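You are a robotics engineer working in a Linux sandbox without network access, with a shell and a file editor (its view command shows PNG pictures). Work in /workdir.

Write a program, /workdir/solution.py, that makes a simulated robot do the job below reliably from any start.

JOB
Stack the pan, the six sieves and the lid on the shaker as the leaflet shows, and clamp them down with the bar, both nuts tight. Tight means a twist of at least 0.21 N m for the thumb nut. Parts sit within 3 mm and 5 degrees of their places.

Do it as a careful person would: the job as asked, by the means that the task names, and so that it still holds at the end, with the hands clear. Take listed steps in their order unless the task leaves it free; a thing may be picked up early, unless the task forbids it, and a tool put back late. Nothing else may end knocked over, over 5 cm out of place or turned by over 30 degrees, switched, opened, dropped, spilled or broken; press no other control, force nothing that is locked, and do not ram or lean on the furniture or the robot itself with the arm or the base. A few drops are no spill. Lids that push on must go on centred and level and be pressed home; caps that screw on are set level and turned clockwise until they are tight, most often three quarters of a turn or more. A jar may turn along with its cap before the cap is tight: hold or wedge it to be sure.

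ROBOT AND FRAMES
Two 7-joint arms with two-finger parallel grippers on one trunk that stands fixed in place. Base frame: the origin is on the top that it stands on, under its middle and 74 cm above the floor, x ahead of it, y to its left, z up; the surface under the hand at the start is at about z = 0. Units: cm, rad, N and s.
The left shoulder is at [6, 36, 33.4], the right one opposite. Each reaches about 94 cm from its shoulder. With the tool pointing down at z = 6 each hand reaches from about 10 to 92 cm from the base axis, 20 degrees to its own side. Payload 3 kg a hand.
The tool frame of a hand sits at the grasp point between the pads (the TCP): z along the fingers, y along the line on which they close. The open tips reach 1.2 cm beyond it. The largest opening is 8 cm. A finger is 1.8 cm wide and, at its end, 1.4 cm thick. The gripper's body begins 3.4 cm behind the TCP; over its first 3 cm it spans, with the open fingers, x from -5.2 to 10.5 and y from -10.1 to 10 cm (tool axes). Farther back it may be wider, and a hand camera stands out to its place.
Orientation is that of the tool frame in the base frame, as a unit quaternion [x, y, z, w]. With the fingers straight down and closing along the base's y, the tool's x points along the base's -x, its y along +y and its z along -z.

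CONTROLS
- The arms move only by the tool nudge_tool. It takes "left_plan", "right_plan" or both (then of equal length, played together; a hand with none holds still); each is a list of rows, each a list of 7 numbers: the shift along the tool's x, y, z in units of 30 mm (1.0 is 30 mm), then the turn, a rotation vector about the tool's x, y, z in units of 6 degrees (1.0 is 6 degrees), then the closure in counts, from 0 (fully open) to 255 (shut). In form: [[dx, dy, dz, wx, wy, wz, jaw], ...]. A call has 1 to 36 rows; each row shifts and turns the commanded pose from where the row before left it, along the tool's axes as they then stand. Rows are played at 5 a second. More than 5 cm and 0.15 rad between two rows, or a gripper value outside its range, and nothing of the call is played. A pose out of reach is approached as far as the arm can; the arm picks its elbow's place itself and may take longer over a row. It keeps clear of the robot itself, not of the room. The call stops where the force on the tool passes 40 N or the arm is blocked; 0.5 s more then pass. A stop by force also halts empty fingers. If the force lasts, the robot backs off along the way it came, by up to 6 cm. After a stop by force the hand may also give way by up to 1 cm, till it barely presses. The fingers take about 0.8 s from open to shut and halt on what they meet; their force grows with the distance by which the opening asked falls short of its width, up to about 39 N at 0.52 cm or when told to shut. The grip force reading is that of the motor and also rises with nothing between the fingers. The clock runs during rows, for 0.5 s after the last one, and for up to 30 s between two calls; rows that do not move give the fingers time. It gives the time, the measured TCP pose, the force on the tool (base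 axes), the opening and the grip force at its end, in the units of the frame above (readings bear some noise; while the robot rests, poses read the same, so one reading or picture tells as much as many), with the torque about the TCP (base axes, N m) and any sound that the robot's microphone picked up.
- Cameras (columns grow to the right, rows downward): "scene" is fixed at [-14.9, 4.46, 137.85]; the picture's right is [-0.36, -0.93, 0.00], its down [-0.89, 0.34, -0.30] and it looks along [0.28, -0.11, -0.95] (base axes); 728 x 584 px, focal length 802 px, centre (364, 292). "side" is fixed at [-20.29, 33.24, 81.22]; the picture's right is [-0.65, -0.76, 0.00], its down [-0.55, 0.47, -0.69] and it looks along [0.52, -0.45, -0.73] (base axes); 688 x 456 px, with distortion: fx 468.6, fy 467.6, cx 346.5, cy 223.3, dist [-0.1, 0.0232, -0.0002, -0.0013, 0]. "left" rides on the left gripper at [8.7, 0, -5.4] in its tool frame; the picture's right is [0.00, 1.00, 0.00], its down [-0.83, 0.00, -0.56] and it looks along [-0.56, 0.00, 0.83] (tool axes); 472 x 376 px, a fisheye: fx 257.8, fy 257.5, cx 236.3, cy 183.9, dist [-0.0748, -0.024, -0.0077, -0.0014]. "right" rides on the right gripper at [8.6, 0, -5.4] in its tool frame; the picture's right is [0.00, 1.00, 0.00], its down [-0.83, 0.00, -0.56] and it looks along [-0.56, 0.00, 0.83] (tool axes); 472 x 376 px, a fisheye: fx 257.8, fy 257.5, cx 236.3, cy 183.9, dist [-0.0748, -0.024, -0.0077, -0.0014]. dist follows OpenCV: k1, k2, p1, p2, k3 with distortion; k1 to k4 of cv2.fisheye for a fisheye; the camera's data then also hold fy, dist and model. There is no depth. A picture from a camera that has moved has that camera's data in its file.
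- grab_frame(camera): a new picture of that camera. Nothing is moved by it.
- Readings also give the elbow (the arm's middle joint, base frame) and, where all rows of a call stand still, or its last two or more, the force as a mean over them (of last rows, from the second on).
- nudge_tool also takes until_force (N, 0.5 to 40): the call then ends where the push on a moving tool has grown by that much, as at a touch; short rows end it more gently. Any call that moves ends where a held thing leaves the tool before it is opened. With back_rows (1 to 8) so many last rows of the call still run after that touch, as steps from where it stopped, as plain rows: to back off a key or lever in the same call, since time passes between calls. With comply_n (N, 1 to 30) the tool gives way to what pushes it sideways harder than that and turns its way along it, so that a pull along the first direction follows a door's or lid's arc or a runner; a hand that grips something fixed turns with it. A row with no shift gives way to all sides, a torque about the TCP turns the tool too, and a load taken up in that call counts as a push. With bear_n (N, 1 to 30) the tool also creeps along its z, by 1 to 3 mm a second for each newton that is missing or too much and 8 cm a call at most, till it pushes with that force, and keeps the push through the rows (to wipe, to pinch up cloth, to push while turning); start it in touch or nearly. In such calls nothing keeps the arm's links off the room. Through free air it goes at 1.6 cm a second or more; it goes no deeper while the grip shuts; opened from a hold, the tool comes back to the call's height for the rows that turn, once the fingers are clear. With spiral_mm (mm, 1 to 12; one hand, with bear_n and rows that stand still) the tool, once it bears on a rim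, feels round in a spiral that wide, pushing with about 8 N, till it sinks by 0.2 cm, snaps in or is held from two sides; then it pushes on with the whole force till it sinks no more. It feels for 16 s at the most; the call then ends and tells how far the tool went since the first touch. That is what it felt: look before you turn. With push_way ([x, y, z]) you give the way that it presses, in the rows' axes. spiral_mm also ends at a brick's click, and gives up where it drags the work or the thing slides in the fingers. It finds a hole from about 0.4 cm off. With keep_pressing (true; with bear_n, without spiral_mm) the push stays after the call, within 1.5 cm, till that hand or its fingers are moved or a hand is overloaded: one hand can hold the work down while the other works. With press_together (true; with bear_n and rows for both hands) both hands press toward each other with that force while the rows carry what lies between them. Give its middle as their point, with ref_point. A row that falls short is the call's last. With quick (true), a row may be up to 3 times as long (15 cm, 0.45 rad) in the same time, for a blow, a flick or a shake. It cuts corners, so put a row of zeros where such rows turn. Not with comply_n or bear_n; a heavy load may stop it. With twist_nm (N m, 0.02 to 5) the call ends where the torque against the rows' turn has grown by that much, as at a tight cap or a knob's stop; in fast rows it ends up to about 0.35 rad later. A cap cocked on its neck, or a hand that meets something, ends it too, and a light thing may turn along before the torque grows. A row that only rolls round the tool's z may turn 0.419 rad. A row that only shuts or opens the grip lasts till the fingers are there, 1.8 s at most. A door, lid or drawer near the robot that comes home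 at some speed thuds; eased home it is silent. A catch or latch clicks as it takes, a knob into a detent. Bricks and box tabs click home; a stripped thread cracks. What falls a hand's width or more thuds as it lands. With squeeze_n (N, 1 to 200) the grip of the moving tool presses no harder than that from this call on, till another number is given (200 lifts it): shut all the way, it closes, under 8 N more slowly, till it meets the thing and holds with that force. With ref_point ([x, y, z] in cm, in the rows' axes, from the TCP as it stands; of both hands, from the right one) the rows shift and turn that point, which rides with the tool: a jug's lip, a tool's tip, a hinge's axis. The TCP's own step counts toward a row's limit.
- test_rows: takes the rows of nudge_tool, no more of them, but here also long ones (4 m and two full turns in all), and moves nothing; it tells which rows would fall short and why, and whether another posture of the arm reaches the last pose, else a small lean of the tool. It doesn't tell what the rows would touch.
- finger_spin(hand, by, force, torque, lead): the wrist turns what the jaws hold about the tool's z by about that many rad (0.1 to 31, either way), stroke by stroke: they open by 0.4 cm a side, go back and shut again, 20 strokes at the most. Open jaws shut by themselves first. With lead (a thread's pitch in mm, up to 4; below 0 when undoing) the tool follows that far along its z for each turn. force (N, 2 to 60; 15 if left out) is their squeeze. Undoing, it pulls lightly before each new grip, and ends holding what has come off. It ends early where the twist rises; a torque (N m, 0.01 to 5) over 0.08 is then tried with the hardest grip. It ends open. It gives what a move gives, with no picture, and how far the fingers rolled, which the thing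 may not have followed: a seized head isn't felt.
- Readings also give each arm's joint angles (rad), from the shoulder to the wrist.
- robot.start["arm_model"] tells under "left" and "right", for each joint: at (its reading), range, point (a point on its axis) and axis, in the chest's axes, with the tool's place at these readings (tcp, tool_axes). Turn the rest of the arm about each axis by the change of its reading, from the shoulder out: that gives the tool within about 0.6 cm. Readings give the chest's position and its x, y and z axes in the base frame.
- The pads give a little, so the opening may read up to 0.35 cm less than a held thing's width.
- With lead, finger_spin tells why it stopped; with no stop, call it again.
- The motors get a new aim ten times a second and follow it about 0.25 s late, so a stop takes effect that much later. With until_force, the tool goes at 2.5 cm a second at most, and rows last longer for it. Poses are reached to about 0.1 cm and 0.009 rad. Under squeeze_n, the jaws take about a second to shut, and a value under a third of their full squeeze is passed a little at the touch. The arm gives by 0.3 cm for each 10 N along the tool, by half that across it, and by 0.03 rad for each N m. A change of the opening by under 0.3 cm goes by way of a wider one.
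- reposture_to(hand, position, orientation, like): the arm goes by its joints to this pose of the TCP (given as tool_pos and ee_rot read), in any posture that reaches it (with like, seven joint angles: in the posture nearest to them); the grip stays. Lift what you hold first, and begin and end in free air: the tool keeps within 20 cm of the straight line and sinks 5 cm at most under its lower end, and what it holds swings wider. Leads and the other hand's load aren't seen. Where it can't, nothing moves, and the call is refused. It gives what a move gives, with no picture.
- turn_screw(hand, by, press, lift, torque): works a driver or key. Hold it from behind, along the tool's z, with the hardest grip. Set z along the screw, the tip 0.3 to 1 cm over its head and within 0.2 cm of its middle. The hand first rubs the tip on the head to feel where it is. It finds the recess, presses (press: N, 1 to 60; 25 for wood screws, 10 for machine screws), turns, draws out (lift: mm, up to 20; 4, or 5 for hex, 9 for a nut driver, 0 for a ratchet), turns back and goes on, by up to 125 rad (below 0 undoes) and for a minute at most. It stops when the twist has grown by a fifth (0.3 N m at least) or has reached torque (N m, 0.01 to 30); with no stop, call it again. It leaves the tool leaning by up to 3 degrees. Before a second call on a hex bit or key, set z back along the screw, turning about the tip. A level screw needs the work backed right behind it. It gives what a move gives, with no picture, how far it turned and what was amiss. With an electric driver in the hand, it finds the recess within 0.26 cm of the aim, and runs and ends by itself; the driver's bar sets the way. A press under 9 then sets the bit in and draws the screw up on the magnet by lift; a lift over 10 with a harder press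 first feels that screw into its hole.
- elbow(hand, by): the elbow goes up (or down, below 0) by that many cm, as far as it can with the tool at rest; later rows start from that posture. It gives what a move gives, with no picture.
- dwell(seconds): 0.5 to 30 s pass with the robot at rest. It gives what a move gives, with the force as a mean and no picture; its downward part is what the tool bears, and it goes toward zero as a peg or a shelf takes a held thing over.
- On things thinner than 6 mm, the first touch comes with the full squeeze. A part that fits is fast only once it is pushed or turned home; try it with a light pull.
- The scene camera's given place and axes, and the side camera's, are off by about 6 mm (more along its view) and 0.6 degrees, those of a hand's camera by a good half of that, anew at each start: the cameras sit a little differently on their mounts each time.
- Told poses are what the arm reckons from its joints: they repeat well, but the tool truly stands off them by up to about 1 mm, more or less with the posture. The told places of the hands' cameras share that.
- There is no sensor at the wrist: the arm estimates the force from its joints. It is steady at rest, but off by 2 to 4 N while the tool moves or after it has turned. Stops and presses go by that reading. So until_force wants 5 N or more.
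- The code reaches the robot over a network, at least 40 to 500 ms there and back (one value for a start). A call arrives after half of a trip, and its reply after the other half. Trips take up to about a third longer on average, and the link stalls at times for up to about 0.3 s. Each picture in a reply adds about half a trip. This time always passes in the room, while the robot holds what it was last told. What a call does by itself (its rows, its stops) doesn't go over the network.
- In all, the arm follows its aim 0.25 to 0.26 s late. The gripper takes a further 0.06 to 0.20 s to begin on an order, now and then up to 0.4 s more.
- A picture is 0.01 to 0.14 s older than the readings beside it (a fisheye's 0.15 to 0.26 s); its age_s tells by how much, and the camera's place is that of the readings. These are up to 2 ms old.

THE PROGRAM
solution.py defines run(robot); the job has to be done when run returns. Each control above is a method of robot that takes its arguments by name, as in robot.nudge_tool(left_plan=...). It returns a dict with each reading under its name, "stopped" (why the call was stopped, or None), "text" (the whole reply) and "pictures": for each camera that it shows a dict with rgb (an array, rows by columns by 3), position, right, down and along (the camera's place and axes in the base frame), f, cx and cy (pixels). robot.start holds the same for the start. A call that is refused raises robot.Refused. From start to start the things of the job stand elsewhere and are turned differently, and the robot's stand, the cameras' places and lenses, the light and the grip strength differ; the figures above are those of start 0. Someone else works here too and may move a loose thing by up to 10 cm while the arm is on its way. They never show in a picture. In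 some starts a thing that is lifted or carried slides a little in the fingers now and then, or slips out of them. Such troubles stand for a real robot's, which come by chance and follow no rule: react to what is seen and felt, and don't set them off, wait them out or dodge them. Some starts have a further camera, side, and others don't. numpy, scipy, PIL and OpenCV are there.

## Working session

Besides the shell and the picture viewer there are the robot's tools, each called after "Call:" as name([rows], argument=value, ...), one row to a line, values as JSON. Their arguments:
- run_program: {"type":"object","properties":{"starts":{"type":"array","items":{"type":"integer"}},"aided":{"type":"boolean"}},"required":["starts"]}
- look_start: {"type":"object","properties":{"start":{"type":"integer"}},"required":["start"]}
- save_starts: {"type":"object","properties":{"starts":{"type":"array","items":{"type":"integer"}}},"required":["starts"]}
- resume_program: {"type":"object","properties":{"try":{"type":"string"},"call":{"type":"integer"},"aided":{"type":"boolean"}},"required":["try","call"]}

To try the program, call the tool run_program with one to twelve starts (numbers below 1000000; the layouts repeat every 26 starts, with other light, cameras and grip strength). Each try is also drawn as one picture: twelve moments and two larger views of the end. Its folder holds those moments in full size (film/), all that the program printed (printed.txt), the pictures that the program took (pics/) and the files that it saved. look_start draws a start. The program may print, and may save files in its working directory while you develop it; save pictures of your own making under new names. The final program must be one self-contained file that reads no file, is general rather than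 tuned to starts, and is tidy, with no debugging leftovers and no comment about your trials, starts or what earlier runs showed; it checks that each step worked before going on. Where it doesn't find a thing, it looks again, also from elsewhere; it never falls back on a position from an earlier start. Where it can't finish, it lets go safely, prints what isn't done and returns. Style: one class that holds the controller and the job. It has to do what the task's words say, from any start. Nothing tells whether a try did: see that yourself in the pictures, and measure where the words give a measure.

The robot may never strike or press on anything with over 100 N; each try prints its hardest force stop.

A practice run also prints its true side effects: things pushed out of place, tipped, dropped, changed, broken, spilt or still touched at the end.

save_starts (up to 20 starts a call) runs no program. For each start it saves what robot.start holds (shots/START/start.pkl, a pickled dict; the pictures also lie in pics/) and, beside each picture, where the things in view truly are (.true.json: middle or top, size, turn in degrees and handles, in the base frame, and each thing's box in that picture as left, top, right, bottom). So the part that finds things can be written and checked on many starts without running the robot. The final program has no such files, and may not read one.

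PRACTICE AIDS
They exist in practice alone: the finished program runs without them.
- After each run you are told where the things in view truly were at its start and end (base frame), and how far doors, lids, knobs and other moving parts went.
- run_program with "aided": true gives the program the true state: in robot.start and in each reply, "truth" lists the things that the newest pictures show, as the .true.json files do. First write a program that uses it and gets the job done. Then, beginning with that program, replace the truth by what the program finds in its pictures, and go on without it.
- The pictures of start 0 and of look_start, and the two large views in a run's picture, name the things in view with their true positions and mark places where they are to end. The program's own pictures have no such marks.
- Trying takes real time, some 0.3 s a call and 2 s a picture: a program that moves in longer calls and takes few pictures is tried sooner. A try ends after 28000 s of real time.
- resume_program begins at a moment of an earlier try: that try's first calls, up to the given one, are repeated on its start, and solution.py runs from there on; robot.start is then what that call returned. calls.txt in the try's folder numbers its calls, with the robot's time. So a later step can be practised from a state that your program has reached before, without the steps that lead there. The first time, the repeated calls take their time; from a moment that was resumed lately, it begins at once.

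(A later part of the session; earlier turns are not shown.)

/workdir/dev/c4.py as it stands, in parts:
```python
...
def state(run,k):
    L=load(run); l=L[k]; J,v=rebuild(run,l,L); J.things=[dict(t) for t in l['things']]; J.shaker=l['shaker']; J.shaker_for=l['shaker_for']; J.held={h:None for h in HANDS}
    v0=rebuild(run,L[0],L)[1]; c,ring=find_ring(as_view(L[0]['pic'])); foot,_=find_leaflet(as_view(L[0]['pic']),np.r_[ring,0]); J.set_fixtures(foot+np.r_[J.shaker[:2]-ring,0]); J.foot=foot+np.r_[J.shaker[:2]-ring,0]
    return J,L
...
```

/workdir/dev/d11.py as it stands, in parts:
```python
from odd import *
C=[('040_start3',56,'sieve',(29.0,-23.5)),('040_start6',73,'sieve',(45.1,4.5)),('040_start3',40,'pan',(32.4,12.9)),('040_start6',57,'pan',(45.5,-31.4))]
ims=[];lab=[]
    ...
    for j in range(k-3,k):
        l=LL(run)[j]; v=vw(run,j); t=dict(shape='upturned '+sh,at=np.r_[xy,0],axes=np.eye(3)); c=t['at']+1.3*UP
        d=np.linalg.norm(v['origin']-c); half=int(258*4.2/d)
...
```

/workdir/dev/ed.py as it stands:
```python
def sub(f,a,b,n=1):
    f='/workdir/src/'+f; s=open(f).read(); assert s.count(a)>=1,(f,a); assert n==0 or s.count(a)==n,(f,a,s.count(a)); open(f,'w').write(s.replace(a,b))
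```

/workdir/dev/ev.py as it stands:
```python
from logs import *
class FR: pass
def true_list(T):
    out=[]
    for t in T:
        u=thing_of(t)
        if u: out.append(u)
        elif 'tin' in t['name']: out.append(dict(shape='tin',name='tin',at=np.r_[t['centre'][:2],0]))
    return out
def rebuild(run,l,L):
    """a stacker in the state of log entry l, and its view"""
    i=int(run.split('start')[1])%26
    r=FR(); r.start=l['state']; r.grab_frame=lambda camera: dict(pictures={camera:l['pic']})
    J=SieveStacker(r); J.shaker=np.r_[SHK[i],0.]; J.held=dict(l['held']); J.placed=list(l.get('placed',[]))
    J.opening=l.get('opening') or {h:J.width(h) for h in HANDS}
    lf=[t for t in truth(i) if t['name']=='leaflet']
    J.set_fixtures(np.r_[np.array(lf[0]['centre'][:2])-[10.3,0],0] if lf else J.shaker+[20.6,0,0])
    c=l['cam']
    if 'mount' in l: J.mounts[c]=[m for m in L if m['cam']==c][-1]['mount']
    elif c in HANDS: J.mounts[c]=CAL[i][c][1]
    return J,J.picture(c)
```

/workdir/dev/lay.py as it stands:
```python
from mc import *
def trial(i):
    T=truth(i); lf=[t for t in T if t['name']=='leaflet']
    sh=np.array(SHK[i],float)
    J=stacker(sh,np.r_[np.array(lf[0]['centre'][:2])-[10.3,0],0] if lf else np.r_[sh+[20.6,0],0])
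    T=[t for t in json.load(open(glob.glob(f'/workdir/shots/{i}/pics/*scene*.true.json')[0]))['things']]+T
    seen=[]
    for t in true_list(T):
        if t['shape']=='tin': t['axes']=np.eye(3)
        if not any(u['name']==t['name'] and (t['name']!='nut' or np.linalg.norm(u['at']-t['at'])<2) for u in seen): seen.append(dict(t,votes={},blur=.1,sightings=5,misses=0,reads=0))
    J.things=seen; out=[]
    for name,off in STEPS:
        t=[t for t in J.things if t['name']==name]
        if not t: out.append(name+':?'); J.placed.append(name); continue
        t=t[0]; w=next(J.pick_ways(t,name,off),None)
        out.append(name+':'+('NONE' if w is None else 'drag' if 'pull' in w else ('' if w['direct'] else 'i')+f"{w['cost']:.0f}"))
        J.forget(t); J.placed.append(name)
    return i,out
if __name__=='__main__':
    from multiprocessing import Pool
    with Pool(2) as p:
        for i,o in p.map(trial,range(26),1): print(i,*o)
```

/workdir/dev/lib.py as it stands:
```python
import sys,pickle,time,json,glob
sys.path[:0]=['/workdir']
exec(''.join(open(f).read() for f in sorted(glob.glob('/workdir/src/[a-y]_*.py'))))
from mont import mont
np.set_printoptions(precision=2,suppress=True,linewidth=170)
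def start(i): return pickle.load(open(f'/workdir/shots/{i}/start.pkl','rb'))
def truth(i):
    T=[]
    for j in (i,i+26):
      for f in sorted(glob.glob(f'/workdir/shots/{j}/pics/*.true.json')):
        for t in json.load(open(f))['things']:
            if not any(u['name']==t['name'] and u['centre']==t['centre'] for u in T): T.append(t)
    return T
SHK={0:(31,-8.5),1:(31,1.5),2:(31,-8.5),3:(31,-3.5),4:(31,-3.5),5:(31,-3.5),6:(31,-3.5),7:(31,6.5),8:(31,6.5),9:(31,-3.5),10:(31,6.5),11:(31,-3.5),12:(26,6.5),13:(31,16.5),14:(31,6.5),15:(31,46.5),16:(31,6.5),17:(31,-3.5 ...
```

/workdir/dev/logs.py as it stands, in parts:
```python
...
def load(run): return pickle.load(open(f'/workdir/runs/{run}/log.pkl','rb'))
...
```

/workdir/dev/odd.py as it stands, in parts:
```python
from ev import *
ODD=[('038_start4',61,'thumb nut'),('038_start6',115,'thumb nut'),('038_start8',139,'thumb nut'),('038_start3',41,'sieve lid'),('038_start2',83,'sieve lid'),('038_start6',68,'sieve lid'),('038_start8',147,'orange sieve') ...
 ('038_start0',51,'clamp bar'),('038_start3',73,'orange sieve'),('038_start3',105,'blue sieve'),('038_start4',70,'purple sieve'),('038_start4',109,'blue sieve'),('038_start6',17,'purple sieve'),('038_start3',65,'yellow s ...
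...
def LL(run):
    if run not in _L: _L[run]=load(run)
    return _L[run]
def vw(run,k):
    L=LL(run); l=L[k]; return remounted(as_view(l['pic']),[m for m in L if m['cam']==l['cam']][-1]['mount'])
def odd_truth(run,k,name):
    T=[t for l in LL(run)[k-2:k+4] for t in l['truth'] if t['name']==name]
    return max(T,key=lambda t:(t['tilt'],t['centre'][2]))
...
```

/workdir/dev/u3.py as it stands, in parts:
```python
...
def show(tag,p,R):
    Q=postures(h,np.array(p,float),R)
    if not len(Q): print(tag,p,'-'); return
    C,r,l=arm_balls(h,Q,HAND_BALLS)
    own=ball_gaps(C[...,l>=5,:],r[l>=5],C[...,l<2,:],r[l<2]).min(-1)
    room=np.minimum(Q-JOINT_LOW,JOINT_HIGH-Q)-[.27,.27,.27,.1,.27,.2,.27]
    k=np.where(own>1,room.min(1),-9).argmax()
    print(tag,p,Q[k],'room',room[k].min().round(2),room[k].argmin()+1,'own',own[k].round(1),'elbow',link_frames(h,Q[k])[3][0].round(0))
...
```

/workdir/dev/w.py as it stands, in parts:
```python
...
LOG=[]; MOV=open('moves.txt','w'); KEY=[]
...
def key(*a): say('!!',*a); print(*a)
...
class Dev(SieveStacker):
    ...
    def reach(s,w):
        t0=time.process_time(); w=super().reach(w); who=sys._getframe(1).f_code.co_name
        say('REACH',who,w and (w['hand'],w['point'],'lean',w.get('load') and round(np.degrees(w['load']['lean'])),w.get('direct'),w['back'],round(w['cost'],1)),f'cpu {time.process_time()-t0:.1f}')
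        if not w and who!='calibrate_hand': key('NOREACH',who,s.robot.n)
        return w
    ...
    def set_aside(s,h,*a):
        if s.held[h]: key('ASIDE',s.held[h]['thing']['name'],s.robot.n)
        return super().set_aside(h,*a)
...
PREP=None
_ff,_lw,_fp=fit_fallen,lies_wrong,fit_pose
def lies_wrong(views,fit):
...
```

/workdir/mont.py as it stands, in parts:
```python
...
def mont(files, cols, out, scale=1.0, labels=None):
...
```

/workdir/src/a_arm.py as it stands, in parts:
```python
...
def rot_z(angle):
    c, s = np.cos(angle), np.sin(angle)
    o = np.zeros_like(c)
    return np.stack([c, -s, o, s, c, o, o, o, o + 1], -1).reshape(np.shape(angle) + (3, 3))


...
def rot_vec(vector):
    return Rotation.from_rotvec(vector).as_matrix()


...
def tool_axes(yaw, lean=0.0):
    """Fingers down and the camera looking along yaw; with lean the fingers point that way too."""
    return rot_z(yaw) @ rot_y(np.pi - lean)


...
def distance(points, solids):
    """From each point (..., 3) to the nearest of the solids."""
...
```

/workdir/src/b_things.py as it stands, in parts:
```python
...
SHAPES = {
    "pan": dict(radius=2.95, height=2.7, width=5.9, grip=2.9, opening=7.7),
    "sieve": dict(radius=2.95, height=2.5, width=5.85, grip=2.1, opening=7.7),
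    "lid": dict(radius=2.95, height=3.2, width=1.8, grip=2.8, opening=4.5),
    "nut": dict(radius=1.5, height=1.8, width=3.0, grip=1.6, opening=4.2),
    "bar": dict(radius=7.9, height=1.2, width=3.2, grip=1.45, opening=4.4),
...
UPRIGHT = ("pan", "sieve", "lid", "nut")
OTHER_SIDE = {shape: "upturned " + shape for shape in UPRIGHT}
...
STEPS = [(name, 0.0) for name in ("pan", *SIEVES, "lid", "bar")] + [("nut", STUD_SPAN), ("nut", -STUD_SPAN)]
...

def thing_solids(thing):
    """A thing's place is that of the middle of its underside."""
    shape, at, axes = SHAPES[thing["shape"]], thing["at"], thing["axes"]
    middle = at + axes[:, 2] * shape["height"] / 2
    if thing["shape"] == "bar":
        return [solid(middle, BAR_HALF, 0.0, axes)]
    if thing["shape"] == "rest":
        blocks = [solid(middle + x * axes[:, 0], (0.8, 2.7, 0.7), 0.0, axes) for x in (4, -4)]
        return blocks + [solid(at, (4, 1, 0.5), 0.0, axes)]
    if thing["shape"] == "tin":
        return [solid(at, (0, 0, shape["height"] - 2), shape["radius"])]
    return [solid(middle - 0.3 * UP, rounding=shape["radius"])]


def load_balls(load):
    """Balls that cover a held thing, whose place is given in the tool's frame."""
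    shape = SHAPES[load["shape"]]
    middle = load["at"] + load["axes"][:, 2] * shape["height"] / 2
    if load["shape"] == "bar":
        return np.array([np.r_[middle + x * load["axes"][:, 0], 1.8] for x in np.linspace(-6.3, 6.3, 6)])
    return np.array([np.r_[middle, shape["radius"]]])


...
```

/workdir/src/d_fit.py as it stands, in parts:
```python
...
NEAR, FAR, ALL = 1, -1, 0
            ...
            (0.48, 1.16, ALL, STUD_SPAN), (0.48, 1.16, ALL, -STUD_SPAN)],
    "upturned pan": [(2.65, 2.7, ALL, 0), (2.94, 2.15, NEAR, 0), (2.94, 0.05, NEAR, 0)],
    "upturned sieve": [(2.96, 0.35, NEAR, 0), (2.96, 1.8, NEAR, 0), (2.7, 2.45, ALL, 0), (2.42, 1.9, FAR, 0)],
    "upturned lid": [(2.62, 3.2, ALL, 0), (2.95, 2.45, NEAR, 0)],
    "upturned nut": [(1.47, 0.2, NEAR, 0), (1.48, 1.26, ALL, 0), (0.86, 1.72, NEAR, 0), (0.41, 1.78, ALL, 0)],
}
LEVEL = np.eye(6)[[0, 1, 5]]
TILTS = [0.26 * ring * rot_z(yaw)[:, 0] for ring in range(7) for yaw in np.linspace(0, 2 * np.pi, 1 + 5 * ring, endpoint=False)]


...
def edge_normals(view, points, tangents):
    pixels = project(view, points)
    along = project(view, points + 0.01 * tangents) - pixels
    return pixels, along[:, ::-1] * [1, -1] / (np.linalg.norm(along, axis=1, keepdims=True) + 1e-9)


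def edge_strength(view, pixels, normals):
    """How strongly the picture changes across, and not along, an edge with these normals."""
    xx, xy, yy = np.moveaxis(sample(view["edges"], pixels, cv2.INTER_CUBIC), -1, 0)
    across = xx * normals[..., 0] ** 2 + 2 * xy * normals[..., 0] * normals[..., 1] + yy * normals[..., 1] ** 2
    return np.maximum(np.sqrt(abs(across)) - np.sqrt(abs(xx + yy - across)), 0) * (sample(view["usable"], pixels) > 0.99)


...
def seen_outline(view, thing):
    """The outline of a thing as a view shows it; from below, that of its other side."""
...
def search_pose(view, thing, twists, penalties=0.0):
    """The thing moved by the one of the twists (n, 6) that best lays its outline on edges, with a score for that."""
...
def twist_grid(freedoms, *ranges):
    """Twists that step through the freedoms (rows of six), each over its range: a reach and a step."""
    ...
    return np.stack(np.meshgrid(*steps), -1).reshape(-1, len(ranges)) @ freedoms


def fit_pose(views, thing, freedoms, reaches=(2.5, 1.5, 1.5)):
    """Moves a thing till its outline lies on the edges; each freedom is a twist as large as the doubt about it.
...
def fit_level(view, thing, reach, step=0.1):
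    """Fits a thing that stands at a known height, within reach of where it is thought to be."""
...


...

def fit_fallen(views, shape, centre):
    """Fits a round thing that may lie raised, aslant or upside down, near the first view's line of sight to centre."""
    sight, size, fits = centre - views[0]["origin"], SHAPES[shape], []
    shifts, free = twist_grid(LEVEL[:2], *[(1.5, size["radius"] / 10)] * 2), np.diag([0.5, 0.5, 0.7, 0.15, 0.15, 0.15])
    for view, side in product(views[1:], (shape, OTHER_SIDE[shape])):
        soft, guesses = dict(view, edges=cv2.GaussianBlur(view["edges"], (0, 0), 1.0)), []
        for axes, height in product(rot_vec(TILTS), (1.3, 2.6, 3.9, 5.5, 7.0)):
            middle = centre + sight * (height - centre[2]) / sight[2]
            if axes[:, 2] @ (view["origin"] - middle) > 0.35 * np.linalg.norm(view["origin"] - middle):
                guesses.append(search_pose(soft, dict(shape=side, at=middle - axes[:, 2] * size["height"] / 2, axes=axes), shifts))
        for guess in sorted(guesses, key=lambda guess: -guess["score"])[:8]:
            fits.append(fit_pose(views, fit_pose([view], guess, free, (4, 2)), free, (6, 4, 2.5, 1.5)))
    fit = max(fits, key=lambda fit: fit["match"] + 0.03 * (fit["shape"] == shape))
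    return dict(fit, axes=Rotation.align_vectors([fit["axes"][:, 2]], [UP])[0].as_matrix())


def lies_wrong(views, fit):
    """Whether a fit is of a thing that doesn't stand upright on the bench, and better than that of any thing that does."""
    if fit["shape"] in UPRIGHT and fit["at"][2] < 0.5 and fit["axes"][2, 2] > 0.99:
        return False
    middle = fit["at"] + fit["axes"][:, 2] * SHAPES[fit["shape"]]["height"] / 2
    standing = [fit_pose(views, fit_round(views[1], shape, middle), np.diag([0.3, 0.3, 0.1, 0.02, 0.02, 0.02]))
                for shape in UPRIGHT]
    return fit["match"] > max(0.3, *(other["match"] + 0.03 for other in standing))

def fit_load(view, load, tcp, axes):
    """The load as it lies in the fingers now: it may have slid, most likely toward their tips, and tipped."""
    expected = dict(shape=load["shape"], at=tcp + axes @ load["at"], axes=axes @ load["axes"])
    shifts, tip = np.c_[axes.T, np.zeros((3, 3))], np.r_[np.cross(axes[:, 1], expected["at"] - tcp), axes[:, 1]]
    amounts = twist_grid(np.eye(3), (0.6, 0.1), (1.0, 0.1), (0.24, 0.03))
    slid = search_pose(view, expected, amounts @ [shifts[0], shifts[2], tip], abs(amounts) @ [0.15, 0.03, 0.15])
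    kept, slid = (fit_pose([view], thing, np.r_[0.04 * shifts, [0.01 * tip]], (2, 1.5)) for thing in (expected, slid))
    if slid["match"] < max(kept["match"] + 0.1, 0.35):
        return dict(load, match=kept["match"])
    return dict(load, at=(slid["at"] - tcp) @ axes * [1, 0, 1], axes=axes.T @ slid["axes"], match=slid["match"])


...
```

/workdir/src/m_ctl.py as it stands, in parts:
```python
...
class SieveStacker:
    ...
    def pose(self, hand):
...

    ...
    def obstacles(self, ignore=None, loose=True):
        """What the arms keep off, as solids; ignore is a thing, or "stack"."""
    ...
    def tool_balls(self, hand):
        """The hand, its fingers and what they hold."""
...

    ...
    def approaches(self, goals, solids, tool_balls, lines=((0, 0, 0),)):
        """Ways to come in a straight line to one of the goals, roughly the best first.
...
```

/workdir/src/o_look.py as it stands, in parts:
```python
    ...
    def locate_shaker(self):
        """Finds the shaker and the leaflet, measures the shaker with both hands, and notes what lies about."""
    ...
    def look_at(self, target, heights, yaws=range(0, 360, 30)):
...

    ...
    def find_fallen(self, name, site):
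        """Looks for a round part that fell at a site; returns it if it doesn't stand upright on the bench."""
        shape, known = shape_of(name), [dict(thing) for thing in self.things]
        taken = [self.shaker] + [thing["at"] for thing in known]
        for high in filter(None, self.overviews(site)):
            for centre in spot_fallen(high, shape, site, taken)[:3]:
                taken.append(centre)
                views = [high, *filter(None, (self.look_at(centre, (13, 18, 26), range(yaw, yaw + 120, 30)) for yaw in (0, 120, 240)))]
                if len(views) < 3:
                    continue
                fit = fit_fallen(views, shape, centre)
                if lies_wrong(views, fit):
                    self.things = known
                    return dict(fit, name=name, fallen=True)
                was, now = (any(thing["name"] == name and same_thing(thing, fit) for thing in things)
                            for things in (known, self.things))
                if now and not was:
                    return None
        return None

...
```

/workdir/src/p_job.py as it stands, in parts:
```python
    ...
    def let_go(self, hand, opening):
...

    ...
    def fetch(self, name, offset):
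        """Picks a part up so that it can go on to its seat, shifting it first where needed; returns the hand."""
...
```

View /workdir/v/show.png

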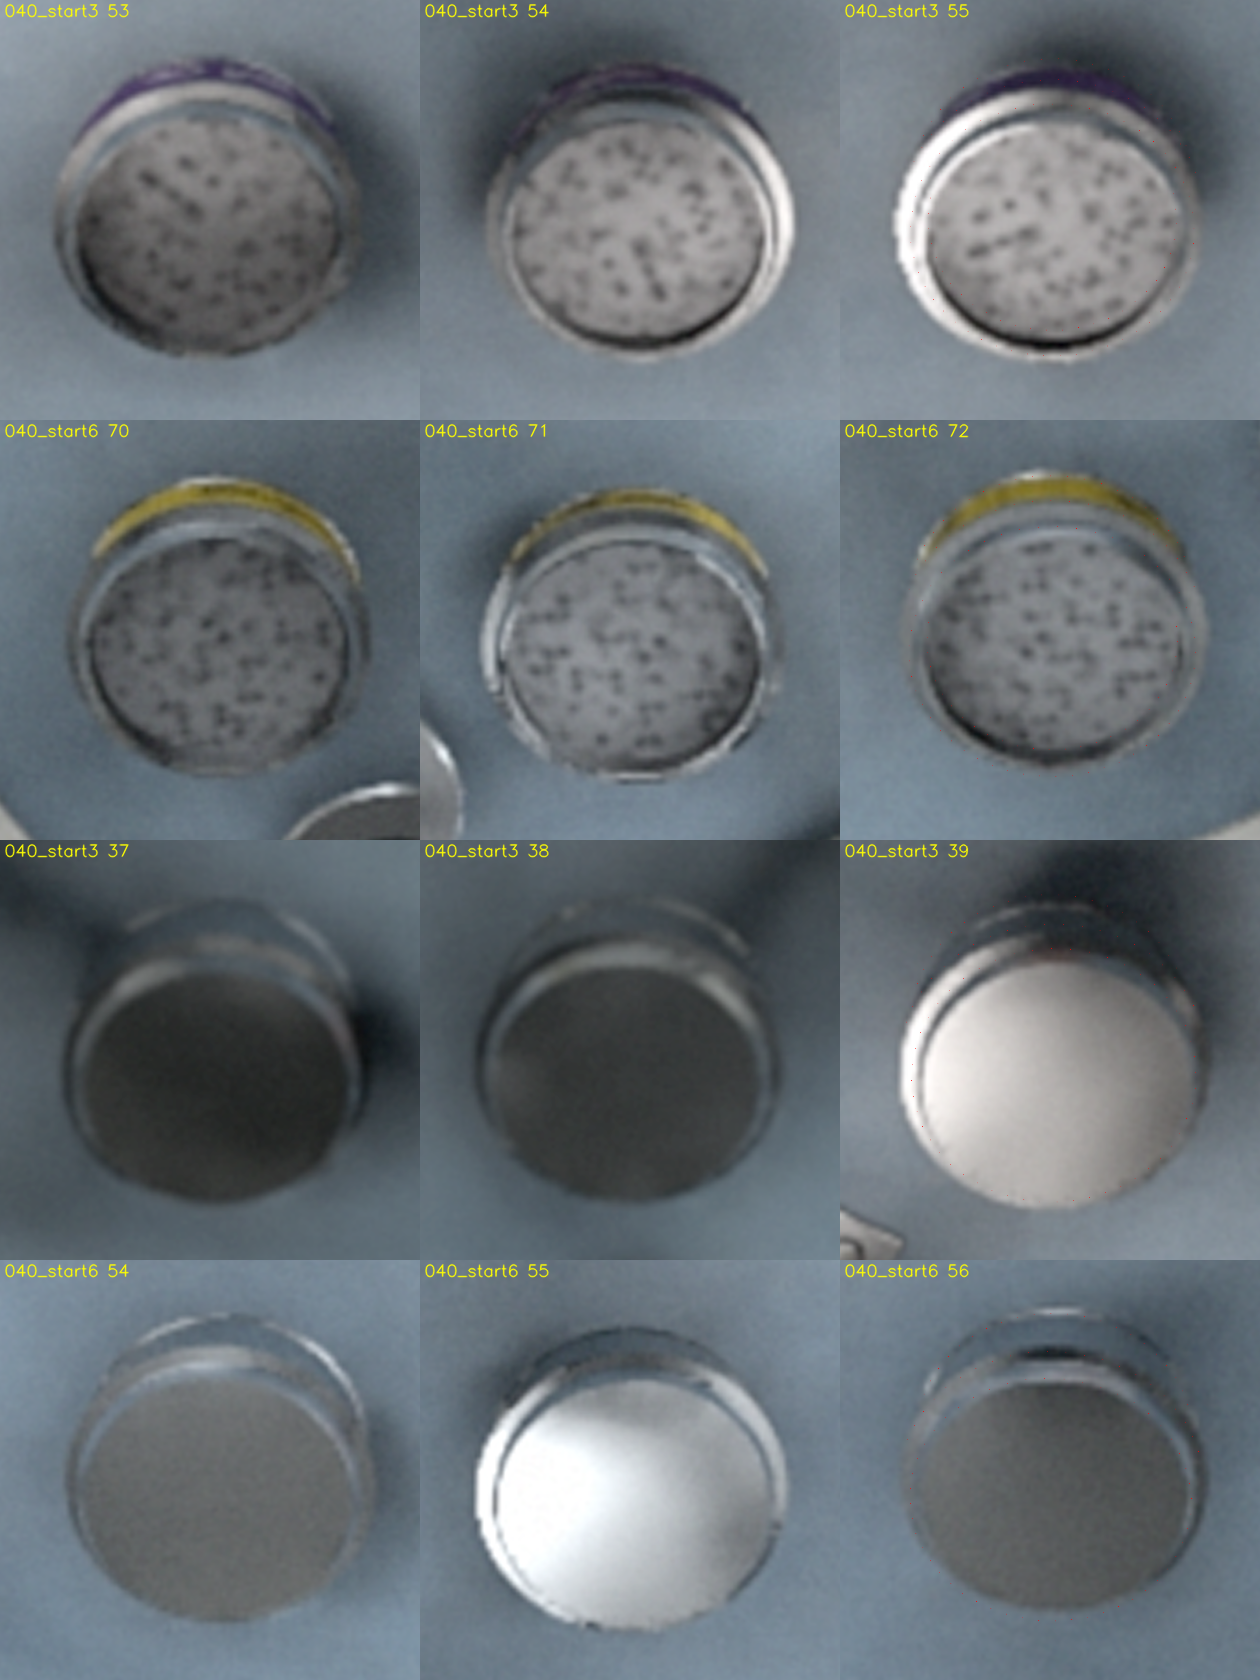

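```bash
cd /workdir/dev; cat > d12.py <<'E'
from odd import *
C={'sieve':[('040_start3',range(53,56),(29.0,-23.5)),('040_start6',range(70,73),(45.1,4.5)),('038_start8',range(148,151),None)],
   'pan':[('040_start3',range(37,40),(32.4,12.9)),('040_start6',range(54,57),(45.5,-31.4))],
   'lid':[('040_start3',range(21,24),(41,-27.6)),('040_start6',range(38,41),(45,12.5)),('038_start3',range(42,45),None)]}
ims=[];lab=[]
for sh,cs in C.items():
    S='upturned '+sh; data=[]
    for run,ks,xy in cs:
        if xy is None: xy=odd_truth(run,ks[0]-1,'orange sieve' if sh=='sieve' else 'sieve lid')['centre'][:2]
        V=[vw(run,j) for j in ks]; t=fit_pose(V,dict(shape=S,at=np.r_[xy,0],axes=np.eye(3)),0.15*LEVEL[:2]); print(sh,t['at'][:2]-xy,t['match'])
        data+=[(v,t) for v in V]
    H=SHAPES[S]['height']; R=np.arange(2.2,3.2,.025); Z=np.arange(H+.3,-.3,-.05); old=EDGES[S]
    for part in (NEAR,FAR):
        M=np.zeros((len(Z),len(R)))
        for i,z in enumerate(Z):
            for j,r in enumerate(R):
                EDGES[S]=[(r,z,part,0)]
                for v,t in data:
                    p,tg=seen_outline(v,t); px,n=edge_normals(v,t['at']+p,tg); s=edge_strength(v,px[:,None],n[:,None]); M[i,j]+=(s/(s+FAINT)).mean()/len(data)
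        pk=np.argwhere((M==cv2.dilate(M,np.ones((5,5))))&(M>.3)); print(sh,part,[(round(R[j],2),round(Z[i],2),round(M[i,j],2)) for i,j in sorted(pk,key=lambda c:-M[tuple(c)])[:9]])
        ims.append(cv2.resize(cv2.applyColorMap((np.clip(M/.7,0,1)*255).astype(np.uint8),cv2.COLORMAP_JET),(240,480),interpolation=cv2.INTER_NEAREST)); lab.append(f'{sh} {part}')
    EDGES[S]=old
mont(ims,6,'/workdir/v/show.png',1,lab)
E
python d12.py | sed 's/np.float64//g'
```

```text
sieve [ 0.05 -0.12] 0.518957788232244
sieve [-0.01  0.03] 0.44691665689891036
sieve [ 0.01 -0.  ] 0.5432141412067146
sieve 1 [((2.9), (0.25), (0.77)), ((2.82), (-0.05), (0.77)), ((2.6), (0.7), (0.76)), ((2.87), (1.55), (0.76)), ((2.92), (1.85), (0.75)), ((2.75), (1.25), (0.73)), ((2.37), (0.05), (0.71)), ((2.22), (-0.25), (0.68)), ((2.7), (2.05), (0.62))]
sieve -1 [((2.37), (2.7), (0.69)), ((2.97), (2.0), (0.68)), ((2.5), (1.85), (0.6)), ((2.65), (2.45), (0.59)), ((2.65), (1.6), (0.59)), ((2.92), (1.15), (0.58)), ((3.02), (1.0), (0.58)), ((2.77), (1.4), (0.58)), ((2.22), (2.3), (0.54))]
pan [0.07 0.02] 0.4060385598444812
pan [-0.1  0.1] 0.5122237632030177
pan 1 [((2.47), (2.85), (0.77)), ((2.62), (2.3), (0.67)), ((2.9), (2.2), (0.65)), ((2.55), (2.0), (0.65)), ((2.32), (1.5), (0.59)), ((2.55), (1.1), (0.58)), ((2.37), (0.6), (0.56)), ((2.87), (3.0), (0.55)), ((2.22), (0.15), (0.52))]
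pan -1 [((2.92), (2.35), (0.71)), ((3.0), (2.2), (0.71)), ((2.7), (2.75), (0.63)), ((2.47), (3.0), (0.61))]
lid [ 0.   -0.05] 0.4279948046541259
lid [-0.02  0.12] 0.45703755405648877
lid [-0.01 -0.04] 0.36717698937247745
lid 1 [((2.45), (3.2), (0.63)), ((2.6), (3.4), (0.62)), ((2.5), (3.35), (0.62)), ((2.87), (2.35), (0.61)), ((2.95), (2.65), (0.61)), ((2.67), (1.75), (0.56)), ((2.97), (3.45), (0.56)), ((2.4), (1.4), (0.56)), ((2.35), (1.25), (0.56))]
lid -1 [((2.97), (2.7), (0.66)), ((2.8), (3.0), (0.62)), ((2.62), (3.25), (0.59)), ((2.55), (3.3), (0.59))]
```

View /workdir/v/show.png

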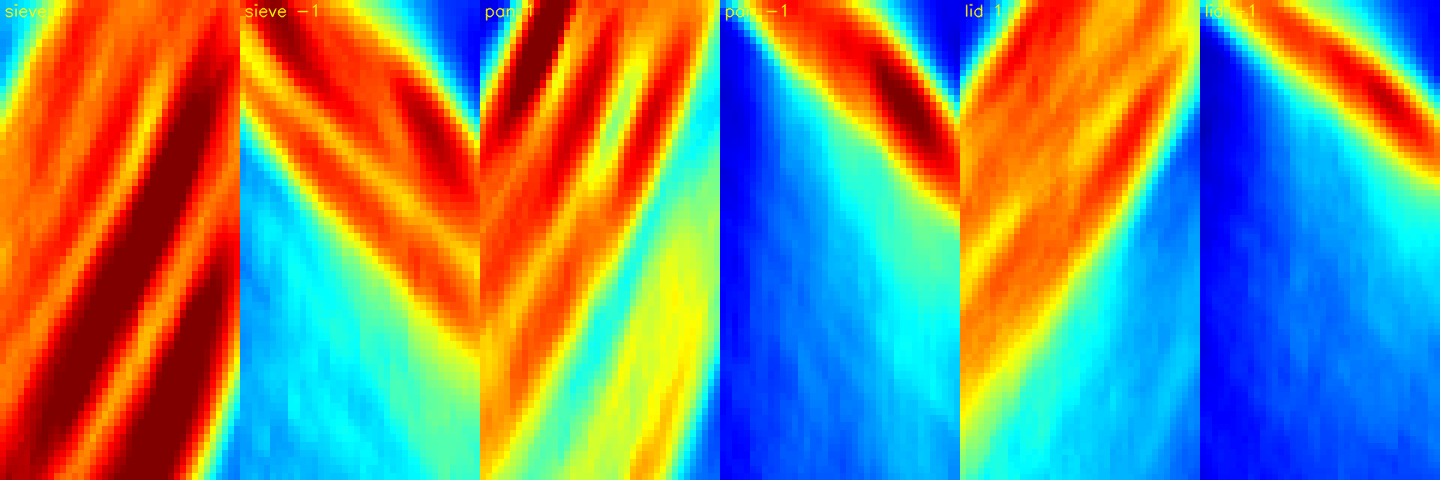

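```bash
cd /workdir/dev; python - <<'E'
from ed import sub
sub('d_fit.py','''    "upturned pan": [(2.65, 2.7, ALL, 0), (2.94, 2.15, NEAR, 0), (2.94, 0.05, NEAR, 0)],
    "upturned sieve": [(2.96, 0.35, NEAR, 0), (2.96, 1.8, NEAR, 0), (2.7, 2.45, ALL, 0), (2.42, 1.9, FAR, 0)],
    "upturned lid": [(2.62, 3.2, ALL, 0), (2.95, 2.45, NEAR, 0)],
''','''    "upturned pan": [(2.48, 2.8, NEAR, 0), (2.62, 2.3, NEAR, 0), (2.9, 2.2, NEAR, 0), (2.95, 2.28, FAR, 0), (2.94, 0.05, NEAR, 0)],
    "upturned sieve": [(2.92, 0.3, NEAR, 0), (2.9, 1.7, NEAR, 0), (2.7, 2.05, NEAR, 0),
                       (2.97, 2.0, FAR, 0), (2.42, 2.6, FAR, 0), (2.5, 1.85, FAR, 0)],
    "upturned lid": [(2.45, 3.2, NEAR, 0), (2.92, 2.52, NEAR, 0), (2.97, 2.7, FAR, 0)],
''')
E
cat > d13.py <<'E'
from odd import *
import re,os
SH={'thumb nut':'nut','sieve lid':'lid','catch pan':'pan'}
def all_fits(views, shape, centre):
    sight, size, fits = centre - views[0]["origin"], SHAPES[shape], []
    shifts, free = twist_grid(LEVEL[:2], *[(1.5, size["radius"] / 10)] * 2), np.diag([0.5, 0.5, 0.7, 0.15, 0.15, 0.15])
    for view, side in product(views[1:], (shape, OTHER_SIDE[shape])):
        soft, guesses = dict(view, edges=cv2.GaussianBlur(view["edges"], (0, 0), 1.0)), []
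        for axes, height in product(rot_vec(TILTS), (1.3, 2.6, 3.9, 5.5, 7.0)):
            middle = centre + sight * (height - centre[2]) / sight[2]
            if axes[:, 2] @ (view["origin"] - middle) > 0.35 * np.linalg.norm(view["origin"] - middle):
                guesses.append(search_pose(soft, dict(shape=side, at=middle - axes[:, 2] * size["height"] / 2, axes=axes), shifts))
        for guess in sorted(guesses, key=lambda guess: -guess["score"])[:8]:
            fits.append(fit_pose(views, fit_pose([view], guess, free, (4, 2)), free, (6, 4, 2.5, 1.5)))
    st=[]
    for s in (*UPRIGHT,OTHER_SIDE[shape]):
        g=dict(shape=s,at=(centre+sight*(1.5-centre[2])/sight[2])*[1,1,0],axes=np.eye(3))
        st.append(max((fit_pose(views,fit_level(v,g,2.0,.15),np.diag([.3,.3,.05,.02,.02,.02])) for v in views[1:]),key=lambda f:f['match']))
    return fits,st
def cases():
    for r,k,n in ODD:
        if 'bar' not in n:
            t=odd_truth(r,k,n); yield r,[j for j in range(k,k+4) if LL(r)[j]['tag']=='look_at'],SH.get(n,'sieve'),np.array(t['centre']),t['tilt'],n
    for r in sorted(os.listdir('../runs')):
        if r[:3] in sys.argv[1:]:
            L=LL(r)
            for l in open(f'../runs/{r}/printed.txt'):
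                m=re.search(r'FALLEN \w+ (?:upturned )?(\w+) \[(.*?)\].*pic (\d+)',l)
                if m:
                    k=int(m.group(3)); c=np.array(m.group(2).split(),float); hi=max(j for j in range(k-3) if L[j]['cam']=='scene')
                    T=[t for l in L[hi:k] for t in l['truth'] or [] if np.linalg.norm(t['centre']-c)<2]; t=T[-1] if T else dict(centre=c,tilt=-1,name='none')
                    yield r,[hi,k-3,k-2,k-1],m.group(1),np.array(t['centre']),t['tilt'],t['name']
def job(a):
    r,ks,sh,c,tilt,n=a; g=np.random.default_rng(ks[-1]); F,S=all_fits([vw(r,j) for j in ks],sh,c+np.r_[g.uniform(-.7,.7,2),0])
    return a,F,S
if __name__=='__main__':
    from multiprocessing import Pool
    C=list(cases())
    with Pool(2) as p: R=p.map(job,C,1)
    pickle.dump(R,open('fallen.pkl','wb'))
E
cat > d14.py <<'E'
from lib import *
def mid(f): return f['at']+f['axes'][:,2]*SHAPES[f['shape']]['height']/2
for (r,ks,sh,c,tilt,n),F,S in pickle.load(open('fallen.pkl','rb')):
    o=f"{r[:3]}_{r[9:]:2} {ks[-1]:3} {sh:5} {n[:10]:10} z{c[2]:3.1f} t{tilt:3}:"
    for s in (sh,OTHER_SIDE[sh]):
        f=max([f for f in F if f['shape']==s],key=lambda f:f['match'])
        o+=f" | {f['match']:.2f} dxy{np.hypot(*(mid(f)-c)[:2]):.1f} dz{(mid(f)-c)[2]:+.1f} t{np.degrees(np.arccos(f['axes'][2,2])):2.0f}"
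    print(o,'|',*[f"{f['shape'][:3]} {f['match']:.2f}" for f in S])
E
time python d13.py 040; python d14.py
```

```text
038_4   64 nut   thumb nut  z0.9 t180: | 0.64 dxy0.0 dz-0.4 t 3 | 0.75 dxy0.0 dz+0.0 t 1 | pan 0.10 sie 0.10 lid 0.19 nut 0.41 upt 0.75
038_6  117 nut   thumb nut  z0.9 t180: | 0.45 dxy0.1 dz-0.5 t43 | 0.53 dxy0.1 dz-0.1 t 1 | pan 0.13 sie 0.14 lid 0.14 nut 0.30 upt 0.51
038_8  142 nut   thumb nut  z0.9 t180: | 0.62 dxy0.0 dz-0.5 t 5 | 0.76 dxy0.0 dz-0.0 t 0 | pan 0.14 sie 0.14 lid 0.22 nut 0.44 upt 0.76
038_3   44 lid   sieve lid  z1.6 t180: | 0.29 dxy0.3 dz+1.9 t 4 | 0.66 dxy0.1 dz-0.0 t 1 | pan 0.35 sie 0.30 lid 0.15 nut 0.16 upt 0.66
038_2   86 lid   sieve lid  z1.6 t136: | 0.25 dxy0.9 dz+1.0 t 1 | 0.41 dxy0.2 dz-0.2 t45 | pan 0.18 sie 0.20 lid 0.21 nut 0.19 upt 0.18
038_6   71 lid   sieve lid  z1.6 t136: | 0.24 dxy1.2 dz+1.3 t45 | 0.59 dxy0.2 dz+0.1 t45 | pan 0.23 sie 0.21 lid 0.15 nut 0.13 upt 0.24
038_8  150 sieve orange sie z1.3 t180: | 0.53 dxy0.0 dz-0.5 t 1 | 0.65 dxy0.0 dz-0.2 t 1 | pan 0.37 sie 0.39 lid 0.34 nut 0.32 upt 0.64
038_3   76 sieve orange sie z2.1 t 22: | 0.44 dxy0.2 dz-0.1 t21 | 0.39 dxy0.2 dz+0.4 t22 | pan 0.32 sie 0.30 lid 0.22 nut 0.21 upt 0.24
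038_3  108 sieve blue sieve z3.8 t  0: | 0.49 dxy0.2 dz-0.1 t 1 | 0.44 dxy0.2 dz+0.3 t 1 | pan 0.23 sie 0.21 lid 0.21 nut 0.19 upt 0.22
038_4   73 sieve purple sie z3.5 t  8: | 0.45 dxy0.3 dz+0.0 t10 | 0.43 dxy0.2 dz+0.3 t 6 | pan 0.39 sie 0.42 lid 0.27 nut 0.27 upt 0.33
038_4  112 sieve blue sieve z2.7 t 46: | 0.52 dxy0.2 dz-0.0 t43 | 0.50 dxy0.1 dz-0.4 t31 | pan 0.36 sie 0.35 lid 0.24 nut 0.29 upt 0.30
038_6   20 sieve purple sie z3.8 t  0: | 0.52 dxy0.1 dz-0.1 t 1 | 0.46 dxy0.1 dz+0.3 t 3 | pan 0.24 sie 0.23 lid 0.22 nut 0.26 upt 0.24
038_3   68 sieve yellow sie z3.0 t  4: | 0.49 dxy0.2 dz-0.0 t 3 | 0.40 dxy0.2 dz+0.6 t 9 | pan 0.31 sie 0.28 lid 0.24 nut 0.27 upt 0.30
038_0   20 pan   catch pan  z7.3 t 11: | 0.56 dxy0.1 dz-0.0 t10 | 0.52 dxy0.1 dz+0.4 t11 | pan 0.22 sie 0.20 lid 0.18 nut 0.23 upt 0.26
038_7   28 sieve red sieve  z7.2 t  0: | 0.49 dxy0.2 dz-0.0 t 2 | 0.37 dxy0.1 dz-1.6 t 2 | pan 0.23 sie 0.22 lid 0.25 nut 0.20 upt 0.23
040_3   16 lid   sieve lid  z1.6 t  0: | 0.63 dxy0.1 dz+0.1 t 0 | 0.44 dxy0.0 dz-1.5 t 5 | pan 0.29 sie 0.28 lid 0.63 nut 0.37 upt 0.24
040_3   23 lid   sieve lid  z1.6 t180: | 0.31 dxy0.1 dz+1.9 t 4 | 0.60 dxy0.2 dz-0.0 t 1 | pan 0.34 sie 0.34 lid 0.18 nut 0.16 upt 0.59
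040_3   28 lid   sieve lid  z1.6 t  0: | 0.63 dxy0.1 dz+0.2 t 0 | 0.40 dxy0.1 dz-1.5 t 5 | pan 0.22 sie 0.25 lid 0.62 nut 0.37 upt 0.23
040_3   32 pan   catch pan  z1.4 t  0: | 0.51 dxy0.1 dz-0.1 t 1 | 0.44 dxy0.1 dz+0.1 t 7 | pan 0.57 sie 0.50 lid 0.22 nut 0.13 upt 0.42
040_3   39 pan   catch pan  z1.4 t180: | 0.40 dxy0.2 dz-0.3 t11 | 0.63 dxy0.1 dz+0.1 t 1 | pan 0.38 sie 0.44 lid 0.18 nut 0.20 upt 0.63
040_3   44 pan   catch pan  z1.4 t  0: | 0.50 dxy0.1 dz-0.2 t 4 | 0.39 dxy0.2 dz-0.0 t 7 | pan 0.54 sie 0.55 lid 0.28 nut 0.20 upt 0.39
040_3   48 sieve purple sie z1.3 t  0: | 0.48 dxy0.1 dz-0.2 t 6 | 0.46 dxy0.0 dz+0.4 t 4 | pan 0.43 sie 0.47 lid 0.24 nut 0.25 upt 0.37
040_3   55 sieve purple sie z1.3 t180: | 0.52 dxy0.1 dz-0.3 t 2 | 0.60 dxy0.1 dz-0.0 t 1 | pan 0.40 sie 0.50 lid 0.30 nut 0.29 upt 0.59
040_3   58 sieve none       z5.6 t -1: | 0.38 dxy0.3 dz-0.4 t22 | 0.37 dxy0.7 dz-0.4 t 6 | pan 0.18 sie 0.20 lid 0.13 nut 0.17 upt 0.17
040_3   62 sieve none       z5.6 t -1: | 0.35 dxy0.0 dz-0.1 t14 | 0.36 dxy0.7 dz-0.1 t 9 | pan 0.18 sie 0.19 lid 0.13 nut 0.13 upt 0.17
040_3   66 sieve none       z5.5 t -1: | 0.35 dxy1.4 dz-1.5 t24 | 0.37 dxy0.7 dz-0.3 t 5 | pan 0.17 sie 0.18 lid 0.14 nut 0.18 upt 0.17
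040_3   70 sieve none       z4.0 t -1: | 0.40 dxy1.0 dz+1.2 t16 | 0.37 dxy0.7 dz+1.2 t 2 | pan 0.18 sie 0.17 lid 0.14 nut 0.15 upt 0.16
040_3   74 sieve none       z5.6 t -1: | 0.40 dxy0.4 dz-0.4 t16 | 0.37 dxy0.7 dz-0.4 t 6 | pan 0.17 sie 0.18 lid 0.14 nut 0.18 upt 0.16
040_3   78 nut   thumb nut  z0.9 t  0: | 0.63 dxy0.0 dz+0.1 t 1 | 0.48 dxy0.1 dz+0.5 t10 | pan 0.10 sie 0.10 lid 0.23 nut 0.62 upt 0.34
040_3   85 nut   thumb nut  z0.9 t180: | 0.55 dxy0.2 dz-0.4 t 4 | 0.64 dxy0.1 dz+0.0 t 1 | pan 0.11 sie 0.10 lid 0.21 nut 0.39 upt 0.64
040_3   90 nut   thumb nut  z0.9 t  0: | 0.61 dxy0.2 dz+0.1 t 1 | 0.48 dxy0.2 dz+0.5 t 7 | pan 0.10 sie 0.11 lid 0.21 nut 0.61 upt 0.33
040_6   16 nut   thumb nut  z0.9 t  0: | 0.74 dxy0.1 dz+0.1 t 3 | 0.58 dxy0.1 dz+0.5 t11 | pan 0.11 sie 0.11 lid 0.27 nut 0.73 upt 0.43
040_6   24 nut   none       z1.0 t -1: | 0.63 dxy0.0 dz-0.5 t 2 | 0.73 dxy0.0 dz-0.0 t 1 | pan 0.11 sie 0.11 lid 0.25 nut 0.45 upt 0.72
040_6   29 nut   thumb nut  z0.9 t  0: | 0.71 dxy0.1 dz+0.1 t 1 | 0.55 dxy0.1 dz+0.5 t10 | pan 0.10 sie 0.11 lid 0.26 nut 0.70 upt 0.40
040_6   33 lid   sieve lid  z1.6 t  0: | 0.64 dxy0.1 dz+0.1 t 1 | 0.49 dxy0.1 dz-1.8 t 1 | pan 0.28 sie 0.22 lid 0.64 nut 0.40 upt 0.22
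040_6   40 lid   none       z1.6 t -1: | 0.32 dxy0.1 dz+1.5 t 6 | 0.73 dxy0.0 dz-0.0 t 1 | pan 0.40 sie 0.39 lid 0.21 nut 0.17 upt 0.73
040_6   45 lid   sieve lid  z1.6 t  0: | 0.67 dxy0.1 dz+0.1 t 1 | 0.43 dxy0.3 dz-1.3 t 8 | pan 0.25 sie 0.25 lid 0.66 nut 0.40 upt 0.21
040_6   49 pan   catch pan  z1.4 t  0: | 0.63 dxy0.2 dz-0.2 t 2 | 0.47 dxy0.2 dz+0.2 t 2 | pan 0.62 sie 0.61 lid 0.36 nut 0.19 upt 0.48
040_6   56 pan   catch pan  z1.4 t180: | 0.43 dxy0.1 dz-0.5 t 5 | 0.65 dxy0.2 dz-0.0 t 1 | pan 0.36 sie 0.42 lid 0.19 nut 0.18 upt 0.66
040_6   61 pan   catch pan  z1.4 t  0: | 0.55 dxy0.2 dz+0.1 t 2 | 0.46 dxy0.3 dz-0.4 t15 | pan 0.54 sie 0.53 lid 0.23 nut 0.22 upt 0.45
040_6   65 sieve yellow sie z1.3 t  0: | 0.67 dxy0.1 dz+0.1 t 1 | 0.56 dxy0.1 dz+0.5 t 1 | pan 0.64 sie 0.64 lid 0.29 nut 0.32 upt 0.48
040_6   72 sieve yellow sie z1.3 t180: | 0.51 dxy0.1 dz-0.4 t 5 | 0.59 dxy0.1 dz+0.0 t 1 | pan 0.42 sie 0.47 lid 0.31 nut 0.29 upt 0.58
040_6   75 sieve sieve lid  z1.6 t  0: | 0.41 dxy0.4 dz+0.3 t10 | 0.33 dxy0.4 dz-0.4 t24 | pan 0.27 sie 0.31 lid 0.66 nut 0.42 upt 0.25
040_6   78 sieve none       z3.7 t -1: | 0.39 dxy1.0 dz+0.4 t18 | 0.44 dxy1.8 dz+1.3 t 9 | pan 0.20 sie 0.19 lid 0.16 nut 0.17 upt 0.19
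040_6   82 sieve none       z3.7 t -1: | 0.40 dxy1.1 dz+0.5 t22 | 0.43 dxy1.6 dz+1.3 t 8 | pan 0.17 sie 0.19 lid 0.13 nut 0.14 upt 0.18
040_6   86 sieve none       z5.1 t -1: | 0.40 dxy0.4 dz+0.5 t14 | 0.45 dxy0.3 dz-0.1 t13 | pan 0.21 sie 0.21 lid 0.17 nut 0.21 upt 0.17
040_6   90 sieve none       z5.6 t -1: | 0.41 dxy0.0 dz-0.0 t15 | 0.46 dxy0.1 dz-0.3 t12 | pan 0.17 sie 0.18 lid 0.17 nut 0.21 upt 0.17
040_6   94 sieve none       z5.3 t -1: | 0.38 dxy0.3 dz-0.2 t18 | 0.47 dxy0.4 dz-0.0 t 0 | pan 0.17 sie 0.17 lid 0.18 nut 0.21 upt 0.15
real	3m44.576s
user	7m9.070s
sys	0m3.389s
```

```bash
cd /workdir/dev; python - <<'E'
from ed import sub
s=open('/workdir/src/d_fit.py').read()
a=s.index('def fit_fallen'); b=s.index('def fit_load')
s=s[:a]+'''def fit_fallen(views, shape, centre):
    """Fits what lies near the first view's line of sight to centre.

    That is any round thing that stands on the bench, or else one of this shape that lies raised, aslant or upside down.
    """
    sight, size, fits = centre - views[0]["origin"], SHAPES[shape], []
    middles = [centre + sight * (height - centre[2]) / sight[2] for height in (1.3, 2.6, 3.9, 5.5, 7.0)]
    shifts, free = twist_grid(LEVEL[:2], *[(1.5, size["radius"] / 10)] * 2), np.diag([0.5, 0.5, 0.7, 0.15, 0.15, 0.15])
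    for view in views[1:]:
        for other in (*UPRIGHT, OTHER_SIDE[shape]):
            guess = fit_level(view, dict(shape=other, at=middles[0] * [1, 1, 0], axes=np.eye(3)), 2.0, 0.15)
            fits.append((fit_pose(views, guess, np.diag([0.3, 0.3, 0.05, 0.02, 0.02, 0.02])), 0.0))
        soft, eye = dict(view, edges=cv2.GaussianBlur(view["edges"], (0, 0), 1.0)), view["origin"]
        for side, handicap in ((shape, 0.02), (OTHER_SIDE[shape], 0.05)):
            guesses = [search_pose(soft, dict(shape=side, at=at - axes[:, 2] * size["height"] / 2, axes=axes), shifts)
                       for axes, at in product(TILTS, middles) if axes[:, 2] @ (eye - at) > 0.35 * np.linalg.norm(eye - at)]
            for guess in sorted(guesses, key=lambda guess: -guess["score"])[:8]:
                fits.append((fit_pose(views, fit_pose([view], guess, free, (4, 2)), free, (6, 4, 2.5, 1.5)), handicap))
    fit, _ = max(fits, key=lambda pair: pair[0]["match"] - pair[1])
    return dict(fit, axes=Rotation.align_vectors([fit["axes"][:, 2]], [UP])[0].as_matrix())


'''+s[b:]
open('/workdir/src/d_fit.py','w').write(s)
sub('d_fit.py','''TILTS = [0.26 * ring * rot_z(yaw)[:, 0] for ring in range(7) for yaw in np.linspace(0, 2 * np.pi, 1 + 5 * ring, endpoint=False)]
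''','''TILTS = rot_vec([0.26 * ring * rot_z(2 * np.pi * k / (1 + 5 * ring))[:, 0] for ring in range(7) for k in range(1 + 5 * ring)])
''')
sub('b_things.py','''def thing_solids(thing):
    """A thing's place is that of the middle of its underside."""
    shape, at, axes = SHAPES[thing["shape"]], thing["at"], thing["axes"]
    middle = at + axes[:, 2] * shape["height"] / 2
''','''def middle_of(thing):
    """A thing's place ("at") is that of the middle of its underside."""
    return thing["at"] + thing["axes"][:, 2] * SHAPES[thing["shape"]]["height"] / 2


def stands(thing):
    return thing["shape"] in UPRIGHT and thing["at"][2] < 0.5 and thing["axes"][2, 2] > 0.99


def thing_solids(thing):
    shape, at, axes, middle = SHAPES[thing["shape"]], thing["at"], thing["axes"], middle_of(thing)
''')
sub('b_things.py','''    shape = SHAPES[load["shape"]]
    middle = load["at"] + load["axes"][:, 2] * shape["height"] / 2
    if load["shape"] == "bar":
        return np.array([np.r_[middle + x * load["axes"][:, 0], 1.8] for x in np.linspace(-6.3, 6.3, 6)])
    return np.array([np.r_[middle, shape["radius"]]])
''','''    if load["shape"] == "bar":
        return np.array([np.r_[middle_of(load) + x * load["axes"][:, 0], 1.8] for x in np.linspace(-6.3, 6.3, 6)])
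    return np.array([np.r_[middle_of(load), SHAPES[load["shape"]]["radius"]]])
''')
sub('o_look.py','''                views = [high, *filter(None, (self.look_at(centre, (13, 18, 26), range(yaw, yaw + 120, 30)) for yaw in (0, 120, 240)))]
                if len(views) < 3:
                    continue
                fit = fit_fallen(views, shape, centre)
                if lies_wrong(views, fit):
''','''                close = [self.look_at(centre, (13, 18, 26), range(yaw, yaw + 120, 30)) for yaw in (0, 120, 240)]
                if close.count(None) > 1:
                    continue
                fit = fit_fallen([high, *filter(None, close)], shape, centre)
                if not stands(fit) and fit["match"] > 0.35 and distance(middle_of(fit), self.obstacles(loose=False)) > 0.6:
''')
s=open('w.py').read(); s=s[:s.index('_ff,_lw,_fp=')]+'''_ff=fit_fallen
def fit_fallen(views,shape,centre):
    fit=_ff(views,shape,centre); mid=middle_of(fit)
    T=[t for l in LOG[-4:] for t in l['truth'] or []]; t=T and min(T[::-1],key=lambda t:np.linalg.norm(t['centre']-mid))
    key('FALLEN','ok' if stands(fit) else 'WRONG',fit['shape'],mid.round(1),'tilt',round(np.degrees(np.arccos(min(fit['axes'][2,2],1)))),round(fit['match'],2),'pic',len(LOG),*(('TRUE',t['name'],(t['centre']-mid).round(1),t['tilt']) if t else ()))
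    return fit
'''
open('w.py','w').write(s)
E
cat > drops2.py <<'E'

def PREP(J):
    """drop parts onto / next to other things, then let the program recover and fetch them"""
    g=np.random.default_rng(int(J.state['pictures']['scene']['rgb'].sum()))
    def run():
        J.locate_shaker()
        for k in list(g.permutation(len(STEPS)))*2:
            name,offset=STEPS[k]
            if J.state['clock']>1300: break
            if name=='bar': continue
            key('===',name,J.robot.n)
            try:
                hand=J.fetch(name,offset)
                others=[t for t in J.things if t['shape'] in('sieve','pan','lid','rest','bar') and 20<t['at'][0]<48 and abs(t['at'][1])<40]
                for _ in range(8):
                    t=others[g.integers(len(others))]; at=t['at']*[1,1,0]+g.uniform(1,4.5)*rot_z(g.uniform(0,6.28))[:,0]+g.uniform(8,26)*UP
                    goals=[dict(hand=hand,point=at,axes=tool_axes(y,g.choice([0,0,.4,-.6])),cost=0) for y in np.radians(range(0,360,45))]
                    if J.reach(J.approaches(goals,J.obstacles(),J.tool_balls(hand))) or not J.held[hand]: break
                if J.held[hand]:
                    J.let_go(hand,8.0); J.fell_at=J.pose(hand)[0]
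                key('LET FALL',J.fell_at.round(1),'on',t['name'])
                hand=J.fetch(name,offset); J.set_aside(hand)
            except Stuck as e: key('STUCK',e)
    J.run=run
E
time python lay.py | grep -E "NONE|drag"; cd ..; ./mk.sh w drops2
```

```text
0 pan:7 purple:4 blue:4 green:i4 yellow:i2 orange:3 red:4 lid:3 bar:i4 nut:NONE nut:i3
18 pan:6 purple:i3 blue:5 green:5 yellow:5 orange:i3 red:3 lid:2 bar:drag nut:3 nut:3
real	1m19.942s
user	2m32.186s
sys	0m3.132s
```

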